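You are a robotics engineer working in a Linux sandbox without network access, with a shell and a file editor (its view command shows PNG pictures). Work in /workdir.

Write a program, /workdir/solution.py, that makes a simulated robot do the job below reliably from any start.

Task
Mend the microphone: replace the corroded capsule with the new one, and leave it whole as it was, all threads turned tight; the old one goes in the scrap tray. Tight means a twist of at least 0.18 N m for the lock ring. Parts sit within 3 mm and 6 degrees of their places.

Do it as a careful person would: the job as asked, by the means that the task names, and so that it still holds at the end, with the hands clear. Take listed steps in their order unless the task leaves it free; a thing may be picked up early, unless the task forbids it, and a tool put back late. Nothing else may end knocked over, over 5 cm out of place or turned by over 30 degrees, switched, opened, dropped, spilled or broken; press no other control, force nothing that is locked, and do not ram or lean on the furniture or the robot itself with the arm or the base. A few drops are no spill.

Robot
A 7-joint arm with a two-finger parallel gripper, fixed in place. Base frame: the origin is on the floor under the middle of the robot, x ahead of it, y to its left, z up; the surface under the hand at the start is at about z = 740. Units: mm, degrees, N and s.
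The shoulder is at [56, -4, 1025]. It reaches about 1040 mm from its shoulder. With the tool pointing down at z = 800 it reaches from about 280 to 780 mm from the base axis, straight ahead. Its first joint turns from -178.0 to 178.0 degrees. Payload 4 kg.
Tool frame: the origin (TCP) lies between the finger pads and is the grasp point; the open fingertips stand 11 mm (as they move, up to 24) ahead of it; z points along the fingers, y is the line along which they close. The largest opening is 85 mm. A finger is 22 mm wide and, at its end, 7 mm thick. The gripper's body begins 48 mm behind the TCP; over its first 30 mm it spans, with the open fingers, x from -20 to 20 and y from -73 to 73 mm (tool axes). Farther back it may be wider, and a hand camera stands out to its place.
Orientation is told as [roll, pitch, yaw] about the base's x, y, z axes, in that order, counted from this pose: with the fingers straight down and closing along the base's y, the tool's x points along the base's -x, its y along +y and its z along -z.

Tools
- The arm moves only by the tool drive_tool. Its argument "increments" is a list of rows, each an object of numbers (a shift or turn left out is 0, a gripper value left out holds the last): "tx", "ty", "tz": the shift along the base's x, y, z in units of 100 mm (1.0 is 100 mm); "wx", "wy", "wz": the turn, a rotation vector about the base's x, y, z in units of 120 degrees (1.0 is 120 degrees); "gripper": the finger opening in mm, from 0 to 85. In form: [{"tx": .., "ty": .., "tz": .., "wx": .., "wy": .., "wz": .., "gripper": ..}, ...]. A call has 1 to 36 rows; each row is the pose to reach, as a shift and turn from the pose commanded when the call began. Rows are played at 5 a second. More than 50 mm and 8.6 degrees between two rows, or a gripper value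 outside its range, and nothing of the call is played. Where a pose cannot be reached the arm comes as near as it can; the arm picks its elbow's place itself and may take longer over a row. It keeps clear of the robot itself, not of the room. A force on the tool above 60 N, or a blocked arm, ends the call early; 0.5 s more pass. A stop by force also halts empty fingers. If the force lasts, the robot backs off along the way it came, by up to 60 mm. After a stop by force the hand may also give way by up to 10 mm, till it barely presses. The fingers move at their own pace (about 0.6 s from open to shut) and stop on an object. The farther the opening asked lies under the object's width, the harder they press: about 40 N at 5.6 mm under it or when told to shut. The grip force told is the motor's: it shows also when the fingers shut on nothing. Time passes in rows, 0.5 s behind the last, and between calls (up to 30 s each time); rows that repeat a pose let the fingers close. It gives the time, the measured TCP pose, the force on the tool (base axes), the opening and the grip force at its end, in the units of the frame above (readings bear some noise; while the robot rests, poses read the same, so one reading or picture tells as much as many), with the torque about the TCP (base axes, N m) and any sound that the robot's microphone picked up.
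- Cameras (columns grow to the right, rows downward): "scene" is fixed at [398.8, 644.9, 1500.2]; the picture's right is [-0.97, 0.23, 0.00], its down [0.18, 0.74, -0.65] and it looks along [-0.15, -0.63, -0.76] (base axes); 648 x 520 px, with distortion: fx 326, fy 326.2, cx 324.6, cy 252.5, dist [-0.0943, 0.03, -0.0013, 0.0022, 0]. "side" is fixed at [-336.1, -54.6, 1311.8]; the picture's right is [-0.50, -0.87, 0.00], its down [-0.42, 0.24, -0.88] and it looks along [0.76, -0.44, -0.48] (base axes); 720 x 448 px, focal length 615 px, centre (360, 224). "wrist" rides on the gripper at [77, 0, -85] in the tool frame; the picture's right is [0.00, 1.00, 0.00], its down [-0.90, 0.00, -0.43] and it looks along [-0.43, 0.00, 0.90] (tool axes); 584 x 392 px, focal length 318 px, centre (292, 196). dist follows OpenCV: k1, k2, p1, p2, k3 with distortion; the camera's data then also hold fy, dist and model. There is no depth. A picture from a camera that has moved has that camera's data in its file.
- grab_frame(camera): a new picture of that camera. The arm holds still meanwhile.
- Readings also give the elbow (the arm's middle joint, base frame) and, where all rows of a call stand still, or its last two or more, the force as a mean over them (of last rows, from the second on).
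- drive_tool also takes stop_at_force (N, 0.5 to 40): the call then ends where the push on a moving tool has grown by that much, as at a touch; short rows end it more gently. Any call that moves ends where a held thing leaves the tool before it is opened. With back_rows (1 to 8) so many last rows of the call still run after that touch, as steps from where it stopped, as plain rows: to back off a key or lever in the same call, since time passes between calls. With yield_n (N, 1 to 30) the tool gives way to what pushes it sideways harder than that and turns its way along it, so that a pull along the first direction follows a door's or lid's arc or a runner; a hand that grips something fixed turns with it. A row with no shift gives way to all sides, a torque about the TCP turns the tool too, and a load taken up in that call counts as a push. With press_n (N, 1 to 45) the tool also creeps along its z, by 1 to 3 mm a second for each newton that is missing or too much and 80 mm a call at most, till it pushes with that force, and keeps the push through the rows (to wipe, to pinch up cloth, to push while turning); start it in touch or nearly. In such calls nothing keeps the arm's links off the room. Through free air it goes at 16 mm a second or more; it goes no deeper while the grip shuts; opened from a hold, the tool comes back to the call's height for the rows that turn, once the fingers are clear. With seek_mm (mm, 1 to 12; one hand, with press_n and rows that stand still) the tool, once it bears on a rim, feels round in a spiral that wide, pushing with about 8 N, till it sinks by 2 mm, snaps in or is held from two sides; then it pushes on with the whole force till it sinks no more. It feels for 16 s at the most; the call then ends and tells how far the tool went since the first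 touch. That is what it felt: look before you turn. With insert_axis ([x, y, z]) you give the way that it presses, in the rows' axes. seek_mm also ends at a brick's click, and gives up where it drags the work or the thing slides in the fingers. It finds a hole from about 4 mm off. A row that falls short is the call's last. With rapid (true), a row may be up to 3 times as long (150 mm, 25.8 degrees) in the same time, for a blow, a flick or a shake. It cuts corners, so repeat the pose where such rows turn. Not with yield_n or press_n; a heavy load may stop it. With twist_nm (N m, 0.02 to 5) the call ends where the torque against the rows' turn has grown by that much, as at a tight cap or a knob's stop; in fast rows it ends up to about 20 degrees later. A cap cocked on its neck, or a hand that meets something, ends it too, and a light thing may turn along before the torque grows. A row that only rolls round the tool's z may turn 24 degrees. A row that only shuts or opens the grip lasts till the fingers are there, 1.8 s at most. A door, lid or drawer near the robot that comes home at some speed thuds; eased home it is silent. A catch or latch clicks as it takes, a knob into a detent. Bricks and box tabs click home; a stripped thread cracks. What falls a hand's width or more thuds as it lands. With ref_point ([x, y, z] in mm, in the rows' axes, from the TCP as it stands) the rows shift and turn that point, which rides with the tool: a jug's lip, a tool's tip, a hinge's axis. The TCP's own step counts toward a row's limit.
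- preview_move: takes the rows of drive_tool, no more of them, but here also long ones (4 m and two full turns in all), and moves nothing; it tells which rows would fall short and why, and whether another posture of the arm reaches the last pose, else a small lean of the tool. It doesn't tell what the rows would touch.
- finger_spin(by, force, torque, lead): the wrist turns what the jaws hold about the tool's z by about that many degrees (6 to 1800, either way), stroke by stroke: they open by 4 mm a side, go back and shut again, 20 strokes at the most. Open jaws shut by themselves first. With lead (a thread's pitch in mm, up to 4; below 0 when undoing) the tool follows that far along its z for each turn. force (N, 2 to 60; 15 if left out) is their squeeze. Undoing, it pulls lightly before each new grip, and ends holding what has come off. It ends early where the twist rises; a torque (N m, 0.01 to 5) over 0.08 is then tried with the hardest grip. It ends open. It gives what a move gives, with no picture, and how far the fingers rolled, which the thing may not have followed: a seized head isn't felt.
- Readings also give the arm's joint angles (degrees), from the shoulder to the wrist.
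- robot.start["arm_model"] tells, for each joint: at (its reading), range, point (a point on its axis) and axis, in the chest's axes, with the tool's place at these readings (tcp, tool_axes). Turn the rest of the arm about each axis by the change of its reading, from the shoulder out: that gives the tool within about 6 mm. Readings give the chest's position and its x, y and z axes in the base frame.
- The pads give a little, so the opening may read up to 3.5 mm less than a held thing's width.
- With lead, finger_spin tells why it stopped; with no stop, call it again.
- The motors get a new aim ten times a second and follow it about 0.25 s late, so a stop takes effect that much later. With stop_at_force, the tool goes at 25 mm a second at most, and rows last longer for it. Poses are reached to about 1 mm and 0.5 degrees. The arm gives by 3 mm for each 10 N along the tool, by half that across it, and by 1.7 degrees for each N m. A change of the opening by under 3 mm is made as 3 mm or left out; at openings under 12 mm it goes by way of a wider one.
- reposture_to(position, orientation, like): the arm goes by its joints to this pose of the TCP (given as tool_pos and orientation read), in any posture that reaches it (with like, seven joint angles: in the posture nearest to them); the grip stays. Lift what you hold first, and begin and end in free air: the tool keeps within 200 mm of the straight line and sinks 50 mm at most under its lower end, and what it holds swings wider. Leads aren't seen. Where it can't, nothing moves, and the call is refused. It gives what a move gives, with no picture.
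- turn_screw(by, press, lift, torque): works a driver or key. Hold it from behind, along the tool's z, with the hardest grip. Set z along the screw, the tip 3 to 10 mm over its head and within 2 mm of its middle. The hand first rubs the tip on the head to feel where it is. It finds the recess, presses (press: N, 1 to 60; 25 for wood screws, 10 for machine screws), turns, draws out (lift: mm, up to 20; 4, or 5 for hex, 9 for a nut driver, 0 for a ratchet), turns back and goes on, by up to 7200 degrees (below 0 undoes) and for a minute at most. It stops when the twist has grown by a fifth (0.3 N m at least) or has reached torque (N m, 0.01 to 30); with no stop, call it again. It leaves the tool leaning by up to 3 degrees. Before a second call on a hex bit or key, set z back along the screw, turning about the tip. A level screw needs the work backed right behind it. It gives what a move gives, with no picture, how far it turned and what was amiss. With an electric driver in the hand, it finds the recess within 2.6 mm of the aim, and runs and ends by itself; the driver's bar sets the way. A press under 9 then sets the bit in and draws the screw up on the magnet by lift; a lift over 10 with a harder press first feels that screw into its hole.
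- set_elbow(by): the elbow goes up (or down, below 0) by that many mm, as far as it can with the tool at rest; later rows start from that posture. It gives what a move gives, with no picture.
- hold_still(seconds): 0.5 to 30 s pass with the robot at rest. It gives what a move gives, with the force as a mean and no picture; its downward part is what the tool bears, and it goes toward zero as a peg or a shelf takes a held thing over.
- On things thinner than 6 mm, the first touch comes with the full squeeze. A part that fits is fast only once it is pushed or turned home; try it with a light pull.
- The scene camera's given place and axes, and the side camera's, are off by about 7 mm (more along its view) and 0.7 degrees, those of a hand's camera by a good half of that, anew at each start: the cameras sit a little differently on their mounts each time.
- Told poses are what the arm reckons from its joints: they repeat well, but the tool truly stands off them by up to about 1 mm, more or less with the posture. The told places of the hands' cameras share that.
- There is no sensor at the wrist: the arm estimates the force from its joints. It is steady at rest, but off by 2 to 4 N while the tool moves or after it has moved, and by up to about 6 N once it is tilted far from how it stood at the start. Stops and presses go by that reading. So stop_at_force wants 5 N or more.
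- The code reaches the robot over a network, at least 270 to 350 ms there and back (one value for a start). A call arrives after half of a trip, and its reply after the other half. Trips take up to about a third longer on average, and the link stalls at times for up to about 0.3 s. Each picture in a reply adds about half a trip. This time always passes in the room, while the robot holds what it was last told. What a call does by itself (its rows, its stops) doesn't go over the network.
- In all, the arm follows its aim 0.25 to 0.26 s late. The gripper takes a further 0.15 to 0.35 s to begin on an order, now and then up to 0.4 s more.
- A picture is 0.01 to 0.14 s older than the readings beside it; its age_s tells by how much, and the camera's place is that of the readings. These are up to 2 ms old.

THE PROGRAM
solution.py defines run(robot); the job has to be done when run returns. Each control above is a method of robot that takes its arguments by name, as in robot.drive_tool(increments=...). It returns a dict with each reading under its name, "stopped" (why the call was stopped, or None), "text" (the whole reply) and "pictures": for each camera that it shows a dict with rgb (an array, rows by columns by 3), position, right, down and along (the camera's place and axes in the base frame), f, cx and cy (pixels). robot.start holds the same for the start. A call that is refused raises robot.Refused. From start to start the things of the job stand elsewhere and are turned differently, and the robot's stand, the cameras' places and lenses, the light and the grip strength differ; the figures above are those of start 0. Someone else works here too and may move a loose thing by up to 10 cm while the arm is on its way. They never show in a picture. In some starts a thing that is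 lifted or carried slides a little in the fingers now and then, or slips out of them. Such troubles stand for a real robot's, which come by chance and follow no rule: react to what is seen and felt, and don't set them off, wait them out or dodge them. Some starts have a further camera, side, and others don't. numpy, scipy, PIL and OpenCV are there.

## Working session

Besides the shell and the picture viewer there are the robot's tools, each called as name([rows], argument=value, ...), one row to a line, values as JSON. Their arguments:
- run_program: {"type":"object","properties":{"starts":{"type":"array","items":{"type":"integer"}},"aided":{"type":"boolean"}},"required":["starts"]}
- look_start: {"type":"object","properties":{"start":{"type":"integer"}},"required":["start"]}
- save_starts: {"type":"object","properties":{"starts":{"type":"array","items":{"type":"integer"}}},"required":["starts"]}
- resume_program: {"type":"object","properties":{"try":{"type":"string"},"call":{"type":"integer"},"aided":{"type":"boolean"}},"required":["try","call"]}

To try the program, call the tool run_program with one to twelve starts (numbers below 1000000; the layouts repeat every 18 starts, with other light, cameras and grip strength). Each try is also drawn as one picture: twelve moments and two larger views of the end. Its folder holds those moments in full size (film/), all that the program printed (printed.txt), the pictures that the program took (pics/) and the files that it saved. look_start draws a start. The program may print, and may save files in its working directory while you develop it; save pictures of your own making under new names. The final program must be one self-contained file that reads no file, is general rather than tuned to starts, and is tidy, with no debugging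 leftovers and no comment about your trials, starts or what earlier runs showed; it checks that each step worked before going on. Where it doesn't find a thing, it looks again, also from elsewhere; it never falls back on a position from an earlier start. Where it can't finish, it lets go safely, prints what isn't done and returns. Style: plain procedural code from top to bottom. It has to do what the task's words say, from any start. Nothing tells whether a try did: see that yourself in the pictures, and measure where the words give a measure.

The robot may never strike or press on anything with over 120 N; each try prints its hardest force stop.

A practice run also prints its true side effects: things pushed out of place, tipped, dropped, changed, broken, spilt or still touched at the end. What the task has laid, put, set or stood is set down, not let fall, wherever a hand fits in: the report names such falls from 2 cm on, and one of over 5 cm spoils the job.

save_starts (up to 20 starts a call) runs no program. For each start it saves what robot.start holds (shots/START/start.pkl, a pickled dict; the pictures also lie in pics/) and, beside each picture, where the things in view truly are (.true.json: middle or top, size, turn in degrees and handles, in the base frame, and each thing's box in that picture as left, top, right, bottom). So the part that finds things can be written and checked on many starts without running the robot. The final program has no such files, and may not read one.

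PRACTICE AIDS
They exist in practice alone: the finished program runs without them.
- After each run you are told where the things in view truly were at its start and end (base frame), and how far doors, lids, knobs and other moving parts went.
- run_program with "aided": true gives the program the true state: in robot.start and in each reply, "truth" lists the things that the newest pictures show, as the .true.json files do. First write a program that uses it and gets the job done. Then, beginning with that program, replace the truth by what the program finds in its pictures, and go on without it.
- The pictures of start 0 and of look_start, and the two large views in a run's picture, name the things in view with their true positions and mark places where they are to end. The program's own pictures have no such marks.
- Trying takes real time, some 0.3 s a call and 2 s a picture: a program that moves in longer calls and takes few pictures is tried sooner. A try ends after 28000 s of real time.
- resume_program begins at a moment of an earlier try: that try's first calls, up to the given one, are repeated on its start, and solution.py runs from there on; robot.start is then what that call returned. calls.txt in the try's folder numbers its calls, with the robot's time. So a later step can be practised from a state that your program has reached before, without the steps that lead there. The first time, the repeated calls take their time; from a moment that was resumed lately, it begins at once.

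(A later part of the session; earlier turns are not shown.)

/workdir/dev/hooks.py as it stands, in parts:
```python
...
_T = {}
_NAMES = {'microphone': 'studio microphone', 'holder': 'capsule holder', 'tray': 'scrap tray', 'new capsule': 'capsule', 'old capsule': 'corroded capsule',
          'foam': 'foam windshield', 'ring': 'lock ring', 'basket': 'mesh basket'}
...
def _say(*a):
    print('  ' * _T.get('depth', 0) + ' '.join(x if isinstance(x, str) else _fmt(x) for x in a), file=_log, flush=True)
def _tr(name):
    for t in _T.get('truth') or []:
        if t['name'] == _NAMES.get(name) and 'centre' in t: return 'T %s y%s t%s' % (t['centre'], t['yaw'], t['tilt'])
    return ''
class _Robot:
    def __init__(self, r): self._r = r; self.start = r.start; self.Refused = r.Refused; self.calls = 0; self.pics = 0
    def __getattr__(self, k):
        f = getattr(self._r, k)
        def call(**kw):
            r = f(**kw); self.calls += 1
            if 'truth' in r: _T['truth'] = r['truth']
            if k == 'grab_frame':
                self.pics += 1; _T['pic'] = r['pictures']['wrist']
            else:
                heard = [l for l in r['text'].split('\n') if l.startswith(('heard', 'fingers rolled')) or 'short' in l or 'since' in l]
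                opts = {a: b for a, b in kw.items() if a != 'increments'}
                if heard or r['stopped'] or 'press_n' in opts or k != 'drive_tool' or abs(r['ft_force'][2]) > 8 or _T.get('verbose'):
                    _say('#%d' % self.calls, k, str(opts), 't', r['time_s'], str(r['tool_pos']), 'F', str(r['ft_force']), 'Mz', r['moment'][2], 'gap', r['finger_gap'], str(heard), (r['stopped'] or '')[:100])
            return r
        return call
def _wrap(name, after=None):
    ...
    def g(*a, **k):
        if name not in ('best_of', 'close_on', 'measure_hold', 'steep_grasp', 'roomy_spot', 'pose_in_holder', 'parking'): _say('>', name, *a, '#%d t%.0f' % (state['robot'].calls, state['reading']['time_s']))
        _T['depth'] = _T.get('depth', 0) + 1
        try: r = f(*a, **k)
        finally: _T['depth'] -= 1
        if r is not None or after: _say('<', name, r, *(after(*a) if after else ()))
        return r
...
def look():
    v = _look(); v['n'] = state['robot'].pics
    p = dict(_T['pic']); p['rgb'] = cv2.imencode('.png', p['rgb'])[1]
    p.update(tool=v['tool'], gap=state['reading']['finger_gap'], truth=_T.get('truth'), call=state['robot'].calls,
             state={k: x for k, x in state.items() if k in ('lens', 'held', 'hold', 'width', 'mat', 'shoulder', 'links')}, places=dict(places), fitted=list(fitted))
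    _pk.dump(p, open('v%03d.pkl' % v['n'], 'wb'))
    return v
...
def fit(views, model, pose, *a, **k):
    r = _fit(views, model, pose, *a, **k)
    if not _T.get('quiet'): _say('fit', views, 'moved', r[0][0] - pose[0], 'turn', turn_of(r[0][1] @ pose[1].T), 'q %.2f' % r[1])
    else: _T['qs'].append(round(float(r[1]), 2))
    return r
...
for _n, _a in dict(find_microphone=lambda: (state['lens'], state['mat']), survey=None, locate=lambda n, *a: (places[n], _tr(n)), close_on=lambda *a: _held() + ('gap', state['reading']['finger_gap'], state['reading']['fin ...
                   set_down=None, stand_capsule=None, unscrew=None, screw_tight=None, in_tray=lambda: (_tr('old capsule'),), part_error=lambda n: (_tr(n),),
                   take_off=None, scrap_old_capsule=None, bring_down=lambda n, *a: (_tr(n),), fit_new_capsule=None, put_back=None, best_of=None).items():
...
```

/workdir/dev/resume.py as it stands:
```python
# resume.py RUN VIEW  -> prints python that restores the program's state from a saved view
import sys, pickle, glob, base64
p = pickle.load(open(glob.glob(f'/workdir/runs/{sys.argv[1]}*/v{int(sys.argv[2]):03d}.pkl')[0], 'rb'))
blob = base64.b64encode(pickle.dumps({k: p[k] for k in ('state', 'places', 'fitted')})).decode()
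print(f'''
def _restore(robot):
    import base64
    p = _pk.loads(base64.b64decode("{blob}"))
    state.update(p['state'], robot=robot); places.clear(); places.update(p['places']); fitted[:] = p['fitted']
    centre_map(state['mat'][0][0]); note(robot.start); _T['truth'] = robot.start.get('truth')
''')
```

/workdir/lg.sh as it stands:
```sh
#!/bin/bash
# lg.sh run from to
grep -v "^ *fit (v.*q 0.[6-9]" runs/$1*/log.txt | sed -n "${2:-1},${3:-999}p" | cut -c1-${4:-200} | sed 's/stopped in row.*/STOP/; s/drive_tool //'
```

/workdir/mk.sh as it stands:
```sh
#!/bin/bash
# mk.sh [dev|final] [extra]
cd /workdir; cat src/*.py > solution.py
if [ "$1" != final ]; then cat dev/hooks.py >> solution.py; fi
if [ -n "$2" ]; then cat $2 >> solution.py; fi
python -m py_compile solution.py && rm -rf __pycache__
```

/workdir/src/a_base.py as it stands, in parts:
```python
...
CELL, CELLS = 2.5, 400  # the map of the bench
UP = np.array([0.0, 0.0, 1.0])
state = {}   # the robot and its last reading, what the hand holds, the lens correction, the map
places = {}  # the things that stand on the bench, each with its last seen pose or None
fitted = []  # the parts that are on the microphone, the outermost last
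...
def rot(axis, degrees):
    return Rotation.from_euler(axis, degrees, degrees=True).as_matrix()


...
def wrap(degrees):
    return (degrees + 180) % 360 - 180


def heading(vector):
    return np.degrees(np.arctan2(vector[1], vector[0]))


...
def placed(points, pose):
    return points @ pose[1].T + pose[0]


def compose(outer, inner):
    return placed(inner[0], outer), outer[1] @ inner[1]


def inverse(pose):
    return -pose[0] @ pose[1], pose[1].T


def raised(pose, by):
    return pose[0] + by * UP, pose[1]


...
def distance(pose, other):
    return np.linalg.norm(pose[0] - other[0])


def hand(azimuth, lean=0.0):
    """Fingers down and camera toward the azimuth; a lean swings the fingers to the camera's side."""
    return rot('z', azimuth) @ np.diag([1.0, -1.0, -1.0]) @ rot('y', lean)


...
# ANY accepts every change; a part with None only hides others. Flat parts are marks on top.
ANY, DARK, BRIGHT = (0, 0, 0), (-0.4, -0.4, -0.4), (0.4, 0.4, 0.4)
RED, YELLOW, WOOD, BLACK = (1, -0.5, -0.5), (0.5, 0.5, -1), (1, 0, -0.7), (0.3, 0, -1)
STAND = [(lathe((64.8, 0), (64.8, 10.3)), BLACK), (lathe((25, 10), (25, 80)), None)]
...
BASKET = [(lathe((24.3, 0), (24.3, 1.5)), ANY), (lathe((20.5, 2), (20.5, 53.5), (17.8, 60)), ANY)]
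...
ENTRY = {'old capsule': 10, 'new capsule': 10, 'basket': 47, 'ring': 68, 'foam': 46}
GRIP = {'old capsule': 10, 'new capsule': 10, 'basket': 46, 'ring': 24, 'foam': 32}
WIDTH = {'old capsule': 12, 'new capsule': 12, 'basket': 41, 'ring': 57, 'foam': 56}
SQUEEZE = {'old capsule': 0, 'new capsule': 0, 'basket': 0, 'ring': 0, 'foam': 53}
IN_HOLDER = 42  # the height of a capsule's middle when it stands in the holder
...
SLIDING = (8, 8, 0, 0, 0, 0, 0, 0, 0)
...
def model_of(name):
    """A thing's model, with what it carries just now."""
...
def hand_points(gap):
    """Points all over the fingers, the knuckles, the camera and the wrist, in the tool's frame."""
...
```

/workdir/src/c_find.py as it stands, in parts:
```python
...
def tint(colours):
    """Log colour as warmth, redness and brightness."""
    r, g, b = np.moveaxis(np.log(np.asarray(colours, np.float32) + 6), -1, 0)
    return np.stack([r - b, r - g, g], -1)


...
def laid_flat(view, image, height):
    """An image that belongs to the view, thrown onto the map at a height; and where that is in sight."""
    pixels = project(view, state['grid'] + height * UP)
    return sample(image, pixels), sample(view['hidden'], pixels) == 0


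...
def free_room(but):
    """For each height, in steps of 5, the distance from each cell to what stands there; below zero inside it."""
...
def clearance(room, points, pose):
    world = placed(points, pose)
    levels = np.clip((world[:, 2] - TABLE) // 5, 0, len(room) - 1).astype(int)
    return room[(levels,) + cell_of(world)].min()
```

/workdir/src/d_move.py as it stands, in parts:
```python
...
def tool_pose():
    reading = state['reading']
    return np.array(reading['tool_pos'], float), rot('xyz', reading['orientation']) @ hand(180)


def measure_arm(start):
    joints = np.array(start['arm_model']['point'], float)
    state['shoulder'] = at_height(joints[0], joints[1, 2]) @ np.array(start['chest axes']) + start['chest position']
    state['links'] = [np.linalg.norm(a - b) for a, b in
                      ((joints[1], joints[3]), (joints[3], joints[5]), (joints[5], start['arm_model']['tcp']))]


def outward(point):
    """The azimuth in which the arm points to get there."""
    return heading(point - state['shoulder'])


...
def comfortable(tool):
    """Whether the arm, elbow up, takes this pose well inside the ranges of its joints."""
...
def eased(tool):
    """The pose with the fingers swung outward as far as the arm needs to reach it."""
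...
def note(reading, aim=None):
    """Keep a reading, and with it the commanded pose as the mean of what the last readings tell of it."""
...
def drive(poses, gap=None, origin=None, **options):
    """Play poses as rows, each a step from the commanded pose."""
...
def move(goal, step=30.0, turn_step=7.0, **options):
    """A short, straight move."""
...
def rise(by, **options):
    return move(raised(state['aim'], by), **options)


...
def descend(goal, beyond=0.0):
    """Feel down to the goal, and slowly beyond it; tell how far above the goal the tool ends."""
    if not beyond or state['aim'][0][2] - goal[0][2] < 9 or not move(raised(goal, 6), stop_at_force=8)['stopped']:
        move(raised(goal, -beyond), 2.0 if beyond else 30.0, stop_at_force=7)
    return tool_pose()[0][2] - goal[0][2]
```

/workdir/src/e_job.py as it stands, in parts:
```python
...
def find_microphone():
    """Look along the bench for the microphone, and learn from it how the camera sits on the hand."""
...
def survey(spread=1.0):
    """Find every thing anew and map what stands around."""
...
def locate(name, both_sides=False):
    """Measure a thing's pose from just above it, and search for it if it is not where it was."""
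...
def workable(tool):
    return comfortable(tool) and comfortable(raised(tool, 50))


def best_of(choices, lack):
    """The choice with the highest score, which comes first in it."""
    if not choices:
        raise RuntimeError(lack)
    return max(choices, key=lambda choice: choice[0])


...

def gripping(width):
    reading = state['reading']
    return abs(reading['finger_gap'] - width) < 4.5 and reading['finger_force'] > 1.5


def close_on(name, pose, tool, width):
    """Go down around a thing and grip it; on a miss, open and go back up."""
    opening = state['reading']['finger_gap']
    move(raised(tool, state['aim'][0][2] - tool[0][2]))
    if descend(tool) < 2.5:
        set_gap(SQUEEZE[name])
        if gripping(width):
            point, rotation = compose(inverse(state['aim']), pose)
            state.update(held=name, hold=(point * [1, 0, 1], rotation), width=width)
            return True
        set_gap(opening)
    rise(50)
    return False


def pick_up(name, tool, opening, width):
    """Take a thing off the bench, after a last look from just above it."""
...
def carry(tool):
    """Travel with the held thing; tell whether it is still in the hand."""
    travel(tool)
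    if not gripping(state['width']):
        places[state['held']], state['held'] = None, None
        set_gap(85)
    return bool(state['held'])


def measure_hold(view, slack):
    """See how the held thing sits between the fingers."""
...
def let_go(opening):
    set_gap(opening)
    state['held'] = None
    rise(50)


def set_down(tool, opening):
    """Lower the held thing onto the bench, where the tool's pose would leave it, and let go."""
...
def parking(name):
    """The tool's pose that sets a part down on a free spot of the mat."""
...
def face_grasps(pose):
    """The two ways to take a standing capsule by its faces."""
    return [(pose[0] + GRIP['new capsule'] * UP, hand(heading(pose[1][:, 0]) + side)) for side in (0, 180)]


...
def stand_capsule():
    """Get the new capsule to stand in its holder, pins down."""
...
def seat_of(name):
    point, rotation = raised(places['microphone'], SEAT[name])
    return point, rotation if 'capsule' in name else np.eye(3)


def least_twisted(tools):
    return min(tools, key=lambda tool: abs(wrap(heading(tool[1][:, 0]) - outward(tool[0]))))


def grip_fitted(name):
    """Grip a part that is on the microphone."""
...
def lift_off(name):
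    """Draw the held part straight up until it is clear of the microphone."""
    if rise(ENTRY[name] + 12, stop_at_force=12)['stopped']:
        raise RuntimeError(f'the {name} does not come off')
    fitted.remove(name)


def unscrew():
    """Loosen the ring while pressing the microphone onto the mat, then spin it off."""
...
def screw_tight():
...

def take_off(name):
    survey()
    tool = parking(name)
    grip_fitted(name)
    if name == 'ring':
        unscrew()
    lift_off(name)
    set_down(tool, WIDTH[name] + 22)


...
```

View /workdir/v/m.png

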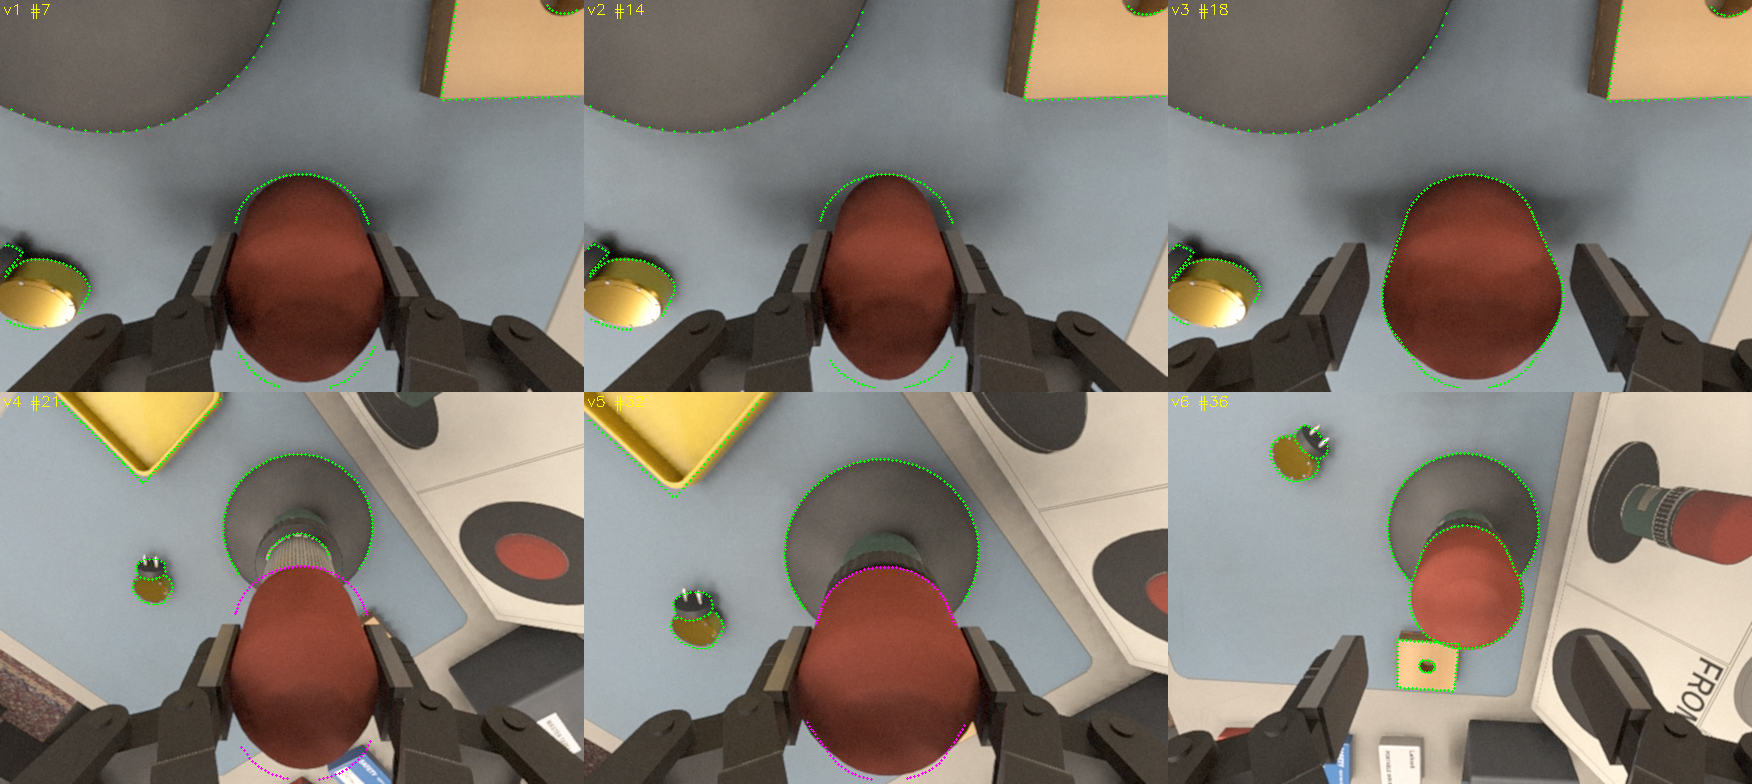

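```bash
cd /workdir && python - <<'EOF'
import re
p='src/a_base.py'; s=open(p).read()
s=s.replace("'ring': 0, 'foam': 53}","'ring': 0, 'foam': 47}").replace("'ring': 57, 'foam': 56}","'ring': 57, 'foam': 57}")
s=s.replace("ANY, DARK, BRIGHT = (0, 0, 0), (-0.4, -0.4, -0.4), (0.4, 0.4, 0.4)","ANY, DARK = (0, 0, 0), (-0.4, -0.4, -0.4)")
open(p,'w').write(s)
p='src/e_job.py'; s=open(p).read()
s=s.replace('''def gripping(width):
    reading = state['reading']
    return abs(reading['finger_gap'] - width) < 4.5 and reading['finger_force'] > 1.5
''','''def gripping(least=4, most=85):
    reading = state['reading']
    return least < reading['finger_gap'] < most and reading['finger_force'] > 1.2
''')
s=s.replace('''        if gripping(width):
            point, rotation = compose(inverse(state['aim']), pose)
            state.update(held=name, hold=(point * [1, 0, 1], rotation), width=width)''','''        if gripping((SQUEEZE[name] or width) - 4.5, width + 4.5):
            point, rotation = compose(inverse(state['aim']), pose)
            state.update(held=name, hold=(point * [1, 0, 1], rotation))''')
s=s.replace("    if not gripping(state['width']):\n","    if not gripping():\n")
i=s.index('def take_off(name):')
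s=s[:i]+'''def off_seat(name):
    """Look from two sides how far a part is from its seat: in mm and in degrees, or None if it is not there."""
    was, fitted[:] = fitted[:], [part for part in fitted if part != name] + [name]
    views = locate('microphone', True)
    fitted[:] = was
    seat, model = seat_of(name), BASKET[1:] if name == 'basket' else model_of(name)
    pose, quality = fit(views, model, seat, (1, 1, 4, 2, 2, 0, 0, 0, 0), (12, 7, 4, 2.5))
    return distance(pose, seat), quality


def fell_back(name):
    """Tell whether a part that slipped out of the fingers is on the microphone rather than the bench."""
    survey()
    if places[name]:
        return False
    del places[name]
    fitted.append(name)
    return True


def take_off(name):
    for _ in range(4):
        survey()
        tool = parking(name)
        grip_fitted(name)
        if name == 'ring':
            unscrew()
        lift_off(name)
        set_down(tool, WIDTH[name] + 22)
        if places[name] or not fell_back(name):
            return
    raise RuntimeError(f'the {name} keeps slipping out of the fingers')


def in_tray():
    views = locate('tray')
    inside = (abs(placed(state['grid'], inverse(places['tray']))[..., :2]) < [48, 38]).all(-1)
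    flat, seen = laid_flat(views[0], tint(views[0]['image']), 14)
    return (inside & seen & (flat[..., 0] < 0.7)).sum() * CELL ** 2


def scrap_old_capsule():
    locate('tray')
    grip_fitted('old capsule')
    rise(25, step=2)
    lift_off('old capsule')
    locate('tray')
    spot = places['tray'][0] + (37.5 + GRIP['old capsule']) * UP
    tool = eased(raised(least_twisted([(spot, hand(heading(places['tray'][1][:, 1]) + side)) for side in (0, 180)]), 30))
    if carry(tool):
        descend(raised(tool, -30), 15)
        let_go(40)
    if in_tray() < 200:
        raise RuntimeError('the old capsule is not in the tray')


def hover(name):
    """Carry the held part to above its seat; give the tool's pose that seats it, or None if it is lost."""
    for _ in range(3):
        seat = seat_of(name)
        tools = [compose((seat[0], rot('z', side) @ seat[1]), inverse(state['hold'])) for side in (0, 180)]
        tool = tools[0] if 'capsule' not in name and comfortable(tools[0]) else least_twisted(tools)
        if not carry(raised(tool, ENTRY[name] + 25)):
            return None
        view = look()
        pose, quality = fit([view], STAND, places['microphone'], SLIDING)
        if quality > 0.5 and distance(pose, places['microphone']) < 2.5:
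            hold = state['hold']
            measure_hold(view, (3, 0.5, 3, 0, 5, 0, 0, 0, 0))
            state['hold'] = hold
            return tool
        locate('microphone', True)
    raise RuntimeError('the microphone does not stay where it was seen')


def press_home(tool):
    """Set the held capsule's pins on the socket and press; tell whether it snapped in."""
    move(raised(tool, 18))
    descend(raised(tool, 10), 10)
    for options in ({'press_n': 22}, {'press_n': 33}, {'press_n': 45}):
        snapped = 'snap' in drive([state['aim']] * 10, **options)['text']
        if snapped or tool_pose()[0][2] - tool[0][2] < 1:
            break
    rise(state['reading']['ft_force'][2] / 2)
    return snapped


def fit_new_capsule():
    for _ in range(5):
        locate('microphone', True)
        stand_capsule()
        room, points = free_room(['new capsule']), hand_points(32)
        tool = best_of([(min(clearance(room, points, tool), 15) - abs(wrap(heading(tool[1][:, 0]) - outward(tool[0]))) / 90, tool)
                        for tool in face_grasps(places['new capsule']) if workable(tool)], 'the holder is out of reach')[1]
        tool = pick_up('new capsule', tool, 32, 12) and hover('new capsule')
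        if not tool:
            continue
        if press_home(tool):
            fitted.append('new capsule')
            let_go(40)
            off_seat('new capsule')
            return
        raise RuntimeError('no snap')
    raise RuntimeError('the new capsule could not be fitted')


def slide_on(name, tool):
    """Lower the held part over the microphone; tell whether it got down to its seat."""
    move(raised(tool, ENTRY[name] + 8))
    return descend(tool, 4) < (6 if name == 'ring' else 2.5)


def put_back(name):
    opening = WIDTH[name] + 22
    for _ in range(5):
        locate(name)
        room, points, pose = free_room([name]), hand_points(opening), places[name]
        tools = [(pose[0] + GRIP[name] * UP, hand(outward(pose[0]) + twist)) for twist in (0, -45, 45, -90, 90, -135, 135)]
        tool = best_of([(min(clearance(room, points, tool), 15), tool) for tool in tools if workable(tool)],
                       f'the {name} is out of reach')[1]
        tool = pick_up(name, tool, opening, WIDTH[name]) and hover(name)
        if not tool:
            continue
        if not slide_on(name, tool):
            rise(ENTRY[name] + 20)
            set_down(parking(name), opening)
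            continue
        if name == 'ring':
            screw_tight()
        fitted.append(name)
        let_go(opening)
        off_seat(name)
        return
    raise RuntimeError(f'the {name} could not be put back')


def begin(robot):
    state.update(robot=robot, lens=np.zeros(6), held=None)
    places.clear()
    places.update(dict.fromkeys(('microphone', 'holder', 'tray', 'new capsule')))
    fitted[:] = ['old capsule', 'basket', 'ring', 'foam']
    note(robot.start)
    measure_arm(robot.start)


def run(robot):
    begin(robot)
    find_microphone()
    survey()
    stand_capsule()
    for name in ('foam', 'ring', 'basket'):
        take_off(name)
    scrap_old_capsule()
    fit_new_capsule()
    for name in ('basket', 'ring', 'foam'):
        put_back(name)
    rise(120)
'''
open(p,'w').write(s)

p='dev/hooks.py'; s=open(p).read()
s=s.replace("""            if 'truth' in r: _T['truth'] = r['truth']
""","""            if 'truth' in r: _T['truth'] = r['truth']; _watch(r, self.calls)
""")
s=s.replace("'gap', r['finger_gap'], str(heard)","'gap', r['finger_gap'], r['finger_force'], str(heard)")
s=s.replace("class _Robot:","""def _watch(r, n):
    tool = np.array(r['tool_pos'], float), rot('xyz', r['orientation']) @ hand(180)
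    last = _T.setdefault('last', {})
    for name, full in _NAMES.items():
        t = next((t for t in r['truth'] or [] if t['name'] == full and 'centre' in t), None)
        if not t: continue
        c = np.array(t['centre'], float); held = state.get('held') == name
        if held:
            rel = compose(inverse(tool), (c, rot('z', t['yaw']) @ rot('x', t['tilt'])))
            was = last.get(name)
            if not was or was[0] != 'held': last[name] = ('held', rel, t['tilt'])
            elif distance(rel, was[1]) > 2.2:
                _say('!! SLID', name, '#%d' % n, 'in tool', was[1][0], '->', rel[0], _tr(name), 'tool', tool, 'gap', r['finger_gap']); last[name] = ('held', rel, t['tilt'])
        else:
            was = last.get(name)
            if was and was[0] == 'free' and np.linalg.norm(c - was[1]) > 3.5: _say('!! MOVED', name, '#%d' % n, was[1], '->', _tr(name), 'tool', tool)
            if not was or was[0] != 'free' or np.linalg.norm(c - was[1]) > 3.5: last[name] = ('free', c)
class _Robot:""")
s=s.replace("part_error=lambda n: (_tr(n),)","off_seat=lambda n: (_tr(n),), fell_back=None, press_home=lambda t: (_tr('new capsule'),), slide_on=lambda n, t: (_tr(n),), hover=None, descend=None")
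s=s.replace("'pose_in_holder', 'parking')","'pose_in_holder', 'parking', 'descend')")
open(p,'w').write(s)
EOF
./mk.sh dev
```

```text
(no output)
```

run_program(starts=[2,3,8], aided=true)

```text
start 2: the program ran to its end; ended at 5 s after 2 calls; force stops 0; side effects: none; picture: runs/018_start2/film.png
truly, at the start (base frame, mm): studio microphone middle [107.0, -651.0, 783.0], turned 163.0 degrees; foam windshield middle [107.0, -651.0, 862.0], turned 163.0 degrees; capsule middle [164.0, -522.0, 750.0], turned -143.0 degrees; lock ring middle [107.0, -651.0, 820.0], turned 163.0 degrees; scrap tray top [275.0, -635.0, 744.0], turned 0.0 degrees; terminal nut middle [360.0, -400.0, 748.0], turned 180.0 degrees
truly, at the end (base frame, mm): studio microphone middle [107.0, -651.0, 783.0], turned 163.0 degrees; foam windshield middle [107.0, -651.0, 862.0], turned 163.0 degrees; capsule middle [164.0, -522.0, 750.0], turned -143.0 degrees; lock ring middle [107.0, -651.0, 820.0], turned 163.0 degrees; scrap tray top [275.0, -635.0, 744.0], turned 0.0 degrees
 line 1135, in look
    v = _look(); v['n'] = state['robot'].pics
  File "solution.py", line 218, in look
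    picture = state['robot'].grab_frame(camera='wrist')['pictures']['wrist']
              ~~~~~~~~~~~~~~~~~~~~~~~~~^^^^^^^^^^^^^^^^
  File "solution.py", line 1113, in call
    if 'truth' in r: _T['truth'] = r['truth']; _watch(r, self.calls)
                                               ~~~~~~^^^^^^^^^^^^^^^
  File "solution.py", line 1091, in _watch
    tool = np.array(r['tool_pos'], float), rot('xyz', r['orientation']) @ hand(180)
                    ~^^^^^^^^^^^^
KeyError: 'tool_pos'

calls 2 pics 0 sim 4.7 real 2

start 3: the program ran to its end; ended at 7 s after 3 calls; force stops 0; side effects: none; picture: runs/018_start3/film.png
truly, at the start (base frame, mm): studio microphone middle [193.0, -520.0, 783.0], turned -178.0 degrees; foam windshield middle [193.0, -520.0, 862.0], turned -178.0 degrees; capsule middle [48.0, -685.0, 753.0], turned 13.0 degrees; lock ring middle [193.0, -520.0, 820.0], turned -178.0 degrees; scrap tray top [375.0, -635.0, 744.0], turned 0.0 degrees; terminal nut middle [460.0, -400.0, 748.0], turned 180.0 degrees; terminal nut middle [460.0, -460.0, 748.0], turned 180.0 degrees; fuse cap middle [460.0, -525.0, 753.0], turned 180.0 degrees; scrap tray middle [375.0, -635.0, 751.0], turned 180.0 degrees; capsule holder middle [55.0, -629.0, 749.0], turned -155.0 degrees; pointer knob middle [460.0, -590.0, 748.0], turned -180.0 degrees; lamp lens middle [530.0, -460.0, 749.0], turned 180.0 degrees
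truly, at the end (base frame, mm): studio microphone middle [193.0, -520.0, 783.0], turned -178.0 degrees; foam windshield middle [193.0, -520.0, 862.0], turned -178.0 degrees; capsule middle [48.0, -685.0, 753.0], turned 13.0 degrees; lock ring middle [193.0, -520.0, 820.0], turned -178.0 degrees; scrap tray top [375.0, -635.0, 744.0], turned 0.0 degrees
 line 1135, in look
    v = _look(); v['n'] = state['robot'].pics
  File "solution.py", line 218, in look
    picture = state['robot'].grab_frame(camera='wrist')['pictures']['wrist']
              ~~~~~~~~~~~~~~~~~~~~~~~~~^^^^^^^^^^^^^^^^
  File "solution.py", line 1113, in call
    if 'truth' in r: _T['truth'] = r['truth']; _watch(r, self.calls)
                                               ~~~~~~^^^^^^^^^^^^^^^
  File "solution.py", line 1091, in _watch
    tool = np.array(r['tool_pos'], float), rot('xyz', r['orientation']) @ hand(180)
                    ~^^^^^^^^^^^^
KeyError: 'tool_pos'

calls 3 pics 0 sim 6.0 real 3

start 8: the program ran to its end; ended at 6 s after 3 calls; force stops 0; side effects: none; picture: runs/018_start8/film.png
truly, at the start (base frame, mm): studio microphone middle [159.0, -611.0, 783.0], turned -172.0 degrees; foam windshield middle [159.0, -611.0, 862.0], turned -172.0 degrees; capsule middle [17.0, -761.0, 750.0], turned 24.0 degrees; lock ring middle [159.0, -611.0, 820.0], turned -172.0 degrees; scrap tray top [325.0, -685.0, 744.0], turned 0.0 degrees; terminal nut middle [410.0, -450.0, 748.0], turned 180.0 degrees; terminal nut middle [410.0, -510.0, 748.0], turned 180.0 degrees; fuse cap middle [410.0, -575.0, 753.0], turned 180.0 degrees; lamp lens middle [480.0, -510.0, 749.0], turned 180.0 degrees; scrap tray middle [325.0, -685.0, 751.0], turned 180.0 degrees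; pointer knob middle [410.0, -640.0, 748.0], turned -180.0 degrees; pointer knob middle [480.0, -575.0, 748.0], turned -180.0 degrees
truly, at the end (base frame, mm): studio microphone middle [159.0, -611.0, 783.0], turned -172.0 degrees; foam windshield middle [159.0, -611.0, 862.0], turned -172.0 degrees; capsule middle [17.0, -761.0, 750.0], turned 24.0 degrees; lock ring middle [159.0, -611.0, 820.0], turned -172.0 degrees; scrap tray top [325.0, -685.0, 744.0], turned 0.0 degrees; terminal nut middle [410.0, -450.0, 748.0], turned 180.0 degrees
 line 1135, in look
    v = _look(); v['n'] = state['robot'].pics
  File "solution.py", line 218, in look
    picture = state['robot'].grab_frame(camera='wrist')['pictures']['wrist']
              ~~~~~~~~~~~~~~~~~~~~~~~~~^^^^^^^^^^^^^^^^
  File "solution.py", line 1113, in call
    if 'truth' in r: _T['truth'] = r['truth']; _watch(r, self.calls)
                                               ~~~~~~^^^^^^^^^^^^^^^
  File "solution.py", line 1091, in _watch
    tool = np.array(r['tool_pos'], float), rot('xyz', r['orientation']) @ hand(180)
                    ~^^^^^^^^^^^^
KeyError: 'tool_pos'

calls 3 pics 0 sim 5.7 real 3
```

```bash
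cd /workdir && rm -rf runs/018_* && sed -i "s/if 'truth' in r: _T\['truth'\] = r\['truth'\]; _watch(r, self.calls)/if 'truth' in r: _T['truth'] = r['truth']\n            if 'truth' in r and 'tool_pos' in r: _watch(r, self.calls)/" dev/hooks.py && ./mk.sh dev
```

```text
(no output)
```

run_program(starts=[2,3,8], aided=true)

```text
start 2: the program ran to its end; ended at 96 s after 50 calls; force stops 0; side effects: none; picture: runs/019_start2/film.png
truly, at the start (base frame, mm): studio microphone middle [107.0, -651.0, 783.0], turned 163.0 degrees; foam windshield middle [107.0, -651.0, 862.0], turned 163.0 degrees; capsule middle [164.0, -522.0, 750.0], turned -143.0 degrees; lock ring middle [107.0, -651.0, 820.0], turned 163.0 degrees; scrap tray top [275.0, -635.0, 744.0], turned 0.0 degrees; terminal nut middle [360.0, -400.0, 748.0], turned 180.0 degrees
truly, at the end (base frame, mm): studio microphone middle [107.0, -651.0, 783.0], turned 163.0 degrees; foam windshield middle [107.0, -651.0, 862.0], turned 163.0 degrees; capsule middle [164.0, -522.0, 750.0], turned -143.0 degrees; lock ring middle [107.0, -651.0, 820.0], turned 163.0 degrees; scrap tray top [275.0, -635.0, 744.0], turned 0.0 degrees; master tape middle [-190.0, -415.0, 748.0], turned -177.0 degrees
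truly, parts that move: mailer left inner wall turns from 90 (shut) to 0 (open) degrees: 0 at the start, 0 to 0 on the way, 0 at the end; mailer left wall top turns from 90 (shut) to 0 (open) degrees: 0 at the start, 0 to 0 on the way, 0 at the end; mailer left front ear turns from 90 (shut) to 0 (open) degrees: -0 at the start, -0 to -0 on the way, -0 at the end; mailer left outer wall turns from 90 (shut) to 0 (open) degrees: -0 at the start, -0 to -0 on the way, -0 at the end; mailer left back ear turns from 90 (shut) to 0 (open) degrees: 0 at the start, 0 to 0 on the way, 0 at the end; mailer front wall turns from 90 (shut) to 0 (open) degrees: 0 at the start, 0 to 0 on the way, 0 at the end
tion.py", line 1161, in run
    try: _run(r)
         ~~~~^^^
  File "solution.py", line 1059, in run
    stand_capsule()
    ~~~~~~~~~~~~~^^
  File "solution.py", line 1129, in g
    try: r = f(*a, **k)
             ~^^^^^^^^^
  File "solution.py", line 829, in stand_capsule
    close = locate('new capsule', not (places['new capsule'] and standing(places['new capsule'])))
  File "solution.py", line 1129, in g
    try: r = f(*a, **k)
             ~^^^^^^^^^
  File "solution.py", line 665, in locate
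    raise RuntimeError(f'the {name} was not found')
RuntimeError: the new capsule was not found

calls 50 pics 24 sim 95.0 real 54

start 3: the program ran to its end; ended at 792 s after 303 calls; force stops 0; side effects: none; picture: runs/019_start3/film.png
truly, at the start (base frame, mm): studio microphone middle [193.0, -520.0, 783.0], turned -178.0 degrees; foam windshield middle [193.0, -520.0, 862.0], turned -178.0 degrees; capsule middle [48.0, -685.0, 753.0], turned 13.0 degrees; lock ring middle [193.0, -520.0, 820.0], turned -178.0 degrees; scrap tray top [375.0, -635.0, 744.0], turned 0.0 degrees; terminal nut middle [460.0, -400.0, 748.0], turned 180.0 degrees; terminal nut middle [460.0, -460.0, 748.0], turned 180.0 degrees; fuse cap middle [460.0, -525.0, 753.0], turned 180.0 degrees; scrap tray middle [375.0, -635.0, 751.0], turned 180.0 degrees; capsule holder middle [55.0, -629.0, 749.0], turned -155.0 degrees; pointer knob middle [460.0, -590.0, 748.0], turned -180.0 degrees; lamp lens middle [530.0, -460.0, 749.0], turned 180.0 degrees
truly, at the end (base frame, mm): studio microphone middle [193.0, -520.0, 783.0], turned 179.0 degrees; mesh basket middle [193.0, -519.0, 850.0], turned -180.0 degrees; foam windshield middle [323.0, -516.0, 768.0], turned -164.0 degrees; capsule middle [193.0, -520.0, 841.0], turned -1.0 degrees; lock ring middle [193.0, -520.0, 820.0], turned -16.0 degrees; corroded capsule middle [406.0, -635.0, 761.0], turned -88.0 degrees; scrap tray top [376.0, -636.0, 744.0], turned 0.0 degrees; scrap tray middle [376.0, -636.0, 751.0], turned -180.0 degrees; fuse cap middle [460.0, -525.0, 753.0], turned 180.0 degrees; terminal nut middle [460.0, -460.0, 748.0], turned 180.0 degrees; pointer knob middle [460.0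, -590.0, 748.0], turned -180.0 degrees; terminal nut middle [460.0, -400.0, 748.0], turned 180.0 degrees; screening can middle [460.0, -660.0, 769.0], turned -180.0 degrees; pointer knob middle [530.0, -525.0, 748.0], turned -180.0 degrees; pointer knob middle [530.0, -590.0, 748.0], turned -180.0 degrees; screening can middle [530.0, -660.0, 769.0], turned -180.0 degrees
truly, parts that move: mailer left inner wall turns from 90 (shut) to 0 (open) degrees: 0 at the start, 0 to 0 on the way, 0 at the end; mailer left wall top turns from 90 (shut) to 0 (open) degrees: 0 at the start, 0 to 0 on the way, 0 at the end; mailer left outer wall turns from 90 (shut) to 0 (open) degrees: -0 at the start, -0 to -0 on the way, -0 at the end; mailer left lid wing turns from 90 (shut) to 0 (open) degrees: 0 at the start, 0 to 0 on the way, 0 at the end; mailer left back ear turns from 90 (shut) to 0 (open) degrees: 0 at the start, 0 to 0 on the way, 0 at the end
Traceback (most recent call last):
  File "solution.py", line 1161, in run
    try: _run(r)
         ~~~~^^^
  File "solution.py", line 1065, in run
    put_back(name)
    ~~~~~~~~^^^^^^
  File "solution.py", line 1129, in g
    try: r = f(*a, **k)
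             ~^^^^^^^^^
  File "solution.py", line 1043, in put_back
    raise RuntimeError(f'the {name} could not be put back')
RuntimeError: the foam could not be put back

calls 303 pics 69 sim 792.0 real 672

start 8: the program ran to its end; ended at 118 s after 51 calls; force stops 0; side effects: none; picture: runs/019_start8/film.png
truly, at the start (base frame, mm): studio microphone middle [159.0, -611.0, 783.0], turned -172.0 degrees; foam windshield middle [159.0, -611.0, 862.0], turned -172.0 degrees; capsule middle [17.0, -761.0, 750.0], turned 24.0 degrees; lock ring middle [159.0, -611.0, 820.0], turned -172.0 degrees; scrap tray top [325.0, -685.0, 744.0], turned 0.0 degrees; terminal nut middle [410.0, -450.0, 748.0], turned 180.0 degrees; terminal nut middle [410.0, -510.0, 748.0], turned 180.0 degrees; fuse cap middle [410.0, -575.0, 753.0], turned 180.0 degrees; lamp lens middle [480.0, -510.0, 749.0], turned 180.0 degrees; scrap tray middle [325.0, -685.0, 751.0], turned 180.0 degrees; pointer knob middle [410.0, -640.0, 748.0], turned -180.0 degrees; pointer knob middle [480.0, -575.0, 748.0], turned -180.0 degrees
truly, at the end (base frame, mm): studio microphone middle [159.0, -611.0, 783.0], turned -172.0 degrees; foam windshield middle [159.0, -611.0, 862.0], turned -172.0 degrees; capsule middle [106.0, -472.0, 750.0], turned -53.0 degrees; lock ring middle [159.0, -611.0, 820.0], turned -172.0 degrees; scrap tray top [325.0, -685.0, 744.0], turned 0.0 degrees; capsule holder middle [20.0, -675.0, 749.0], turned -180.0 degrees; label middle [-125.0, -736.0, 815.0], turned -180.0 degrees; label feeder middle [-125.0, -776.0, 777.0], turned -180.0 degrees; drive middle [-140.0, -647.0, 748.0], turned -178.0 degrees; safety tape middle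 [-140.0, -557.0, 748.0], turned 176.0 degrees; leaflet middle [160.0, -895.0, 873.0], turned -180.0 degrees; master tape middle [-140.0, -465.0, 748.0], turned -177.0 degrees; scrap tray middle [325.0, -685.0, 751.0], turned 180.0 degrees; mailer left inner wall middle [-262.0, -524.0, 741.0], turned to 0.0 degrees (shut 90.0, open 0.0); mailer left wall top middle [-299.0, -524.0, 741.0], turned to 0.0 degrees (shut 90.0, open 0.0); screening can middle [410.0, -710.0, 769.0], turned -180.0 degrees
truly, parts that move: mailer left inner wall turns from 90 (shut) to 0 (open) degrees: 0 at the start, 0 to 0 on the way, 0 at the end; mailer left wall top turns from 90 (shut) to 0 (open) degrees: 0 at the start, 0 to 0 on the way, 0 at the end; mailer left lid wing turns from 90 (shut) to 0 (open) degrees: 0 at the start, 0 to 0 on the way, 0 at the end; mailer left back ear turns from 90 (shut) to 0 (open) degrees: 0 at the start, 0 to 0 on the way, 0 at the end

             ~^^^^^^^^^
  File "solution.py", line 843, in stand_capsule
    goal = pose_in_holder(room, compose(inverse(tool), pose))
  File "solution.py", line 823, in pose_in_holder
    return best_of([choice for choice in choices if choice[0] > -15], 'there is no room at the holder')[1]
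           ~~~~~~~^^^^^^^^^^^^^^^^^^^^^^^^^^^^^^^^^^^^^^^^^^^^^^^^^^^^^^^^^^^^^^^^^^^^^^^^^^^^^^^^^^^^^
  File "solution.py", line 1129, in g
    try: r = f(*a, **k)
             ~^^^^^^^^^
  File "solution.py", line 680, in best_of
    raise RuntimeError(lack)
RuntimeError: there is no room at the holder

calls 51 pics 18 sim 117.4 real 67
```

```bash
cd /workdir; ls runs | tail -4; grep -H '!!' runs/01[89]*/log.txt | cut -c1-220
```

```text
017_start2
019_start2
019_start3
019_start8
runs/019_start3/log.txt:    !! SLID new capsule #43 in tool [ 8.3  2.1 13. ] -> [ 8.8  2.4 15.5] T [182.0, -665.0, 750.0] y-106.0 t100 tool <[ 173.2 -662.4  765.5] yaw -1.1 tilt 0.2> gap 46.40
runs/019_start3/log.txt:  !! SLID old capsule #144 in tool [ 0.5  0.2 18.5] -> [ 0.8 -7.8 19.5] T [382.0, -637.0, 768.0] y-89.0 t17 tool <[ 374.2 -636.2  787.5] yaw -90.1 tilt 0.1> gap 40.30
runs/019_start3/log.txt:      !! SLID foam #229 in tool [ 0.1 -0.3  4.9] -> [-0.4  0.1  2.8] T [192.0, -519.0, 902.0] y-177.0 t0 tool <[ 192.2 -519.4  904.8] yaw -75.6 tilt 0.2> gap 56.20
runs/019_start3/log.txt:  !! SLID foam #247 in tool [ 0.9 -0.4  3.7] -> [ 1.4 -0.1  1.4] T [193.0, -521.0, 971.0] y-177.0 t1 tool <[ 192.6 -519.7  972.4] yaw -75.9 tilt 0.2> gap 56.60
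runs/019_start3/log.txt:      !! SLID foam #263 in tool [-0.2 -0.4  7.9] -> [ 0.5 -0.4  5.3] T [193.0, -521.0, 905.0] y-178.0 t1 tool <[ 192.5 -520.6  910.3] yaw -76.1 tilt 0.0> gap 55.90
runs/019_start3/log.txt:      !! SLID foam #280 in tool [0.1 0.2 4. ] -> [ 1.  -0.1  1.1] T [193.0, -521.0, 906.0] y-177.0 t2 tool <[ 192.7 -520.1  907.1] yaw -75.9 tilt 0.4> gap 55.90
runs/019_start3/log.txt:      !! SLID foam #297 in tool [ 0.5 -0.2  4.7] -> [-0.  -0.3  1.1] T [193.0, -520.0, 905.0] y-178.0 t1 tool <[ 192.7 -520.1  906.1] yaw -76.2 tilt 0.1> gap 55.90
runs/019_start3/log.txt:  !! SLID foam #298 in tool [-0.  -0.3  1.1] -> [-0.5  0.2 -5.6] T [192.0, -519.0, 978.0] y-177.0 t1 tool <[ 192.3 -519.4  972.4] yaw -76.2 tilt 0.1> gap 56.60
runs/019_start3/log.txt:    !! SLID foam #302 in tool [-0.5  0.2 -5.6] -> [-0.7 -0.4 -2. ] T [323.0, -516.0, 768.0] y-164.0 t0 tool <[ 323.  -516.8  766. ] yaw -63.0 tilt 0.0> gap 78.70
```

```bash
cd /workdir && ./lg.sh 019_start2 1 30 200; echo; ./lg.sh 019_start8 1 40 200
```

```text
> find_microphone #0 t0
  search microphone <[ 101.9 -648.2  740. ] yaw 0.0 tilt 0.0> [0.87, 0.87, 0.2, 0.19, 0.11] T [107.0, -651.0, 783.0] y163.0 t0
< find_microphone None [-3.6  3.7  0.1  0.7 -0.1 -0.2] (<[ 105.9 -437.   740. ] yaw -90.0 tilt 0.0>, [283.8 498.8])
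> survey #19 t39
  search holder <[ -29.3 -624.5  740. ] yaw 0.2 tilt 0.0> [0.92, 0.92, 0.3, 0.3, 0.21] 
  search tray None [0.37, 0.37, 0.13, 0.13] 
  search new capsule None [0.37, 0.35, 0.31, 0.31, 0.3] T [164.0, -522.0, 750.0] y-143.0 t100
> stand_capsule #26 t54
  > locate new capsule True #26 t54
    > survey 1.00 #26 t54
      search tray None [0.36, 0.36, 0.13, 0.13] 
      search new capsule None [0.39, 0.36, 0.3, 0.29, 0.29] T [164.0, -522.0, 750.0] y-143.0 t100
    > survey 1.00 #32 t63
      search tray None [0.38, 0.38, 0.14, 0.14] 
      search new capsule None [0.38, 0.37, 0.37, 0.29, 0.28] T [164.0, -522.0, 750.0] y-143.0 t100
    > survey 1.70 #38 t73
      search tray <[ 274.4 -633.4  740. ] yaw 179.5 tilt 0.0> [0.61, 0.61, 0.2, 0.05] 
      search new capsule None [0.32, 0.31, 0.31, 0.3, 0.3] T [164.0, -522.0, 750.0] y-143.0 t100
    > survey 0.30 #44 t85
      fit (v22, v23, v24) moved [0.1 0.3 0. ] turn [0.  0.  0.7] q 0.56
      search new capsule None [0.42, 0.33, 0.33, 0.31, 0.29] T [164.0, -522.0, 750.0] y-143.0 t100
Traceback (most recent call last):
  File "solution.py", line 1161, in run
    try: _run(r)
         ~~~~^^^
  File "solution.py", line 1059, in run
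    stand_capsule()
    ~~~~~~~~~~~~~^^
  File "solution.py", line 1129, in g
    try: r = f(*a, **k)

> find_microphone #0 t0
  search microphone <[ 162.4 -619.9  740. ] yaw 0.0 tilt 0.0> [0.9, 0.9, 0.29, 0.26, 0.13] T [159.0, -611.0, 783.0] y-172.0 t0
< find_microphone None [ 1.6  5.2  3.5 -0.3 -0.2  0.5] (<[ 174.8 -523.7  740. ] yaw -90.0 tilt 0.0>, [120.  201.2])
> survey #20 t40
  search holder <[  20.4 -675.   740. ] yaw 89.9 tilt 0.0> [0.93, 0.93] T [20.0, -675.0, 749.0] y-180.0 t0
  search tray <[ 324.5 -685.   740. ] yaw -0.4 tilt 0.0> [0.58, 0.58] 
  search new capsule <[  20.6 -769.4  749. ] yaw 20.5 tilt 76.8> [0.8, 0.8, 0.46, 0.3, 0.29] T [17.0, -761.0, 750.0] y24.0 t100
> stand_capsule #27 t54
  > locate new capsule True #27 t54
  < locate (v13, v14) <[  20.4 -769.7  749. ] yaw 24.1 tilt 80.2> T [17.0, -761.0, 750.0] y24.0 t100
  < best_of (-72.0, <[   7.  -739.7  768.1] yaw 114.1 tilt 30.0>, 36, 24)
  < best_of (24.55, <[  99.8 -473.7  749. ] yaw -55.9 tilt 80.2>)
  fit (v15) moved [-0.5  1.   0. ] turn [-0.   0.  -0.3] q 0.51
      #36 {'stop_at_force': 7} t 79.00 [7.2, -738.4, 769.6] F [0.5, -2.5, 3.5] Mz 0.20 gap 35.60 0.00 [] STOP
    < descend 1.51
  < close_on True hold <[-17.7   0.   35.2] yaw 89.9 tilt 50.2> world <[  19.2 -769.   750. ] yaw 23.8 tilt 80.4> T [17.0, -763.0, 751.0] y27.0 t100 gap 23.80 34.20
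  > set_down <[ 127.2 -455.3  770.5] yaw 33.9 tilt 30.1> 46 #37 t81
      #42 {'stop_at_force': 7} t 98.10 [127.4, -455.4, 771.5] F [0.4, 0.6, 3.1] Mz 0.02 gap 23.80 33.60 [] STOP
    < descend 0.95
  > locate new capsule True #44 t102
  < locate (v16, v17) <[  98.8 -478.   749. ] yaw -53.8 tilt 78.6> T [106.0, -472.0, 750.0] y-53.0 t100
  > locate holder #49 t113
  < locate (v18) <[  19.8 -675.9  740. ] yaw 89.9 tilt 0.0> T [20.0, -675.0, 749.0] y-180.0 t0
Traceback (most recent call last):
  File "solution.py", line 1161, in run
    try: _run(r)
         ~~~~^^^
  File "solution.py", line 1059, in run
    stand_capsule()
    ~~~~~~~~~~~~~^^
  File "solution.py", line 1129, in g
    try: r = f(*a, **k)
             ~^^^^^^^^^
  File "solution.py", line 843, in stand_capsule
    goal = pose_in_holder(room, compose(inverse(tool), pose))
  File "solution.py", line 823, in pose_in_holder
    return best_of([choice for choice in choices if choice[0] > -15], 'there is no room at the holder')[1]
           ~~~~~~~^^^^^^^^^^^^^^^^^^^^^^^^^^^^^^^^^^^^^^^^^^^^^^^^^^^^^^^^^^^^^^^^^^^^^^^^^^^^^^^^^^^^^
  File "solution.py", line 1129, in g
    try: r = f(*a, **k)
```

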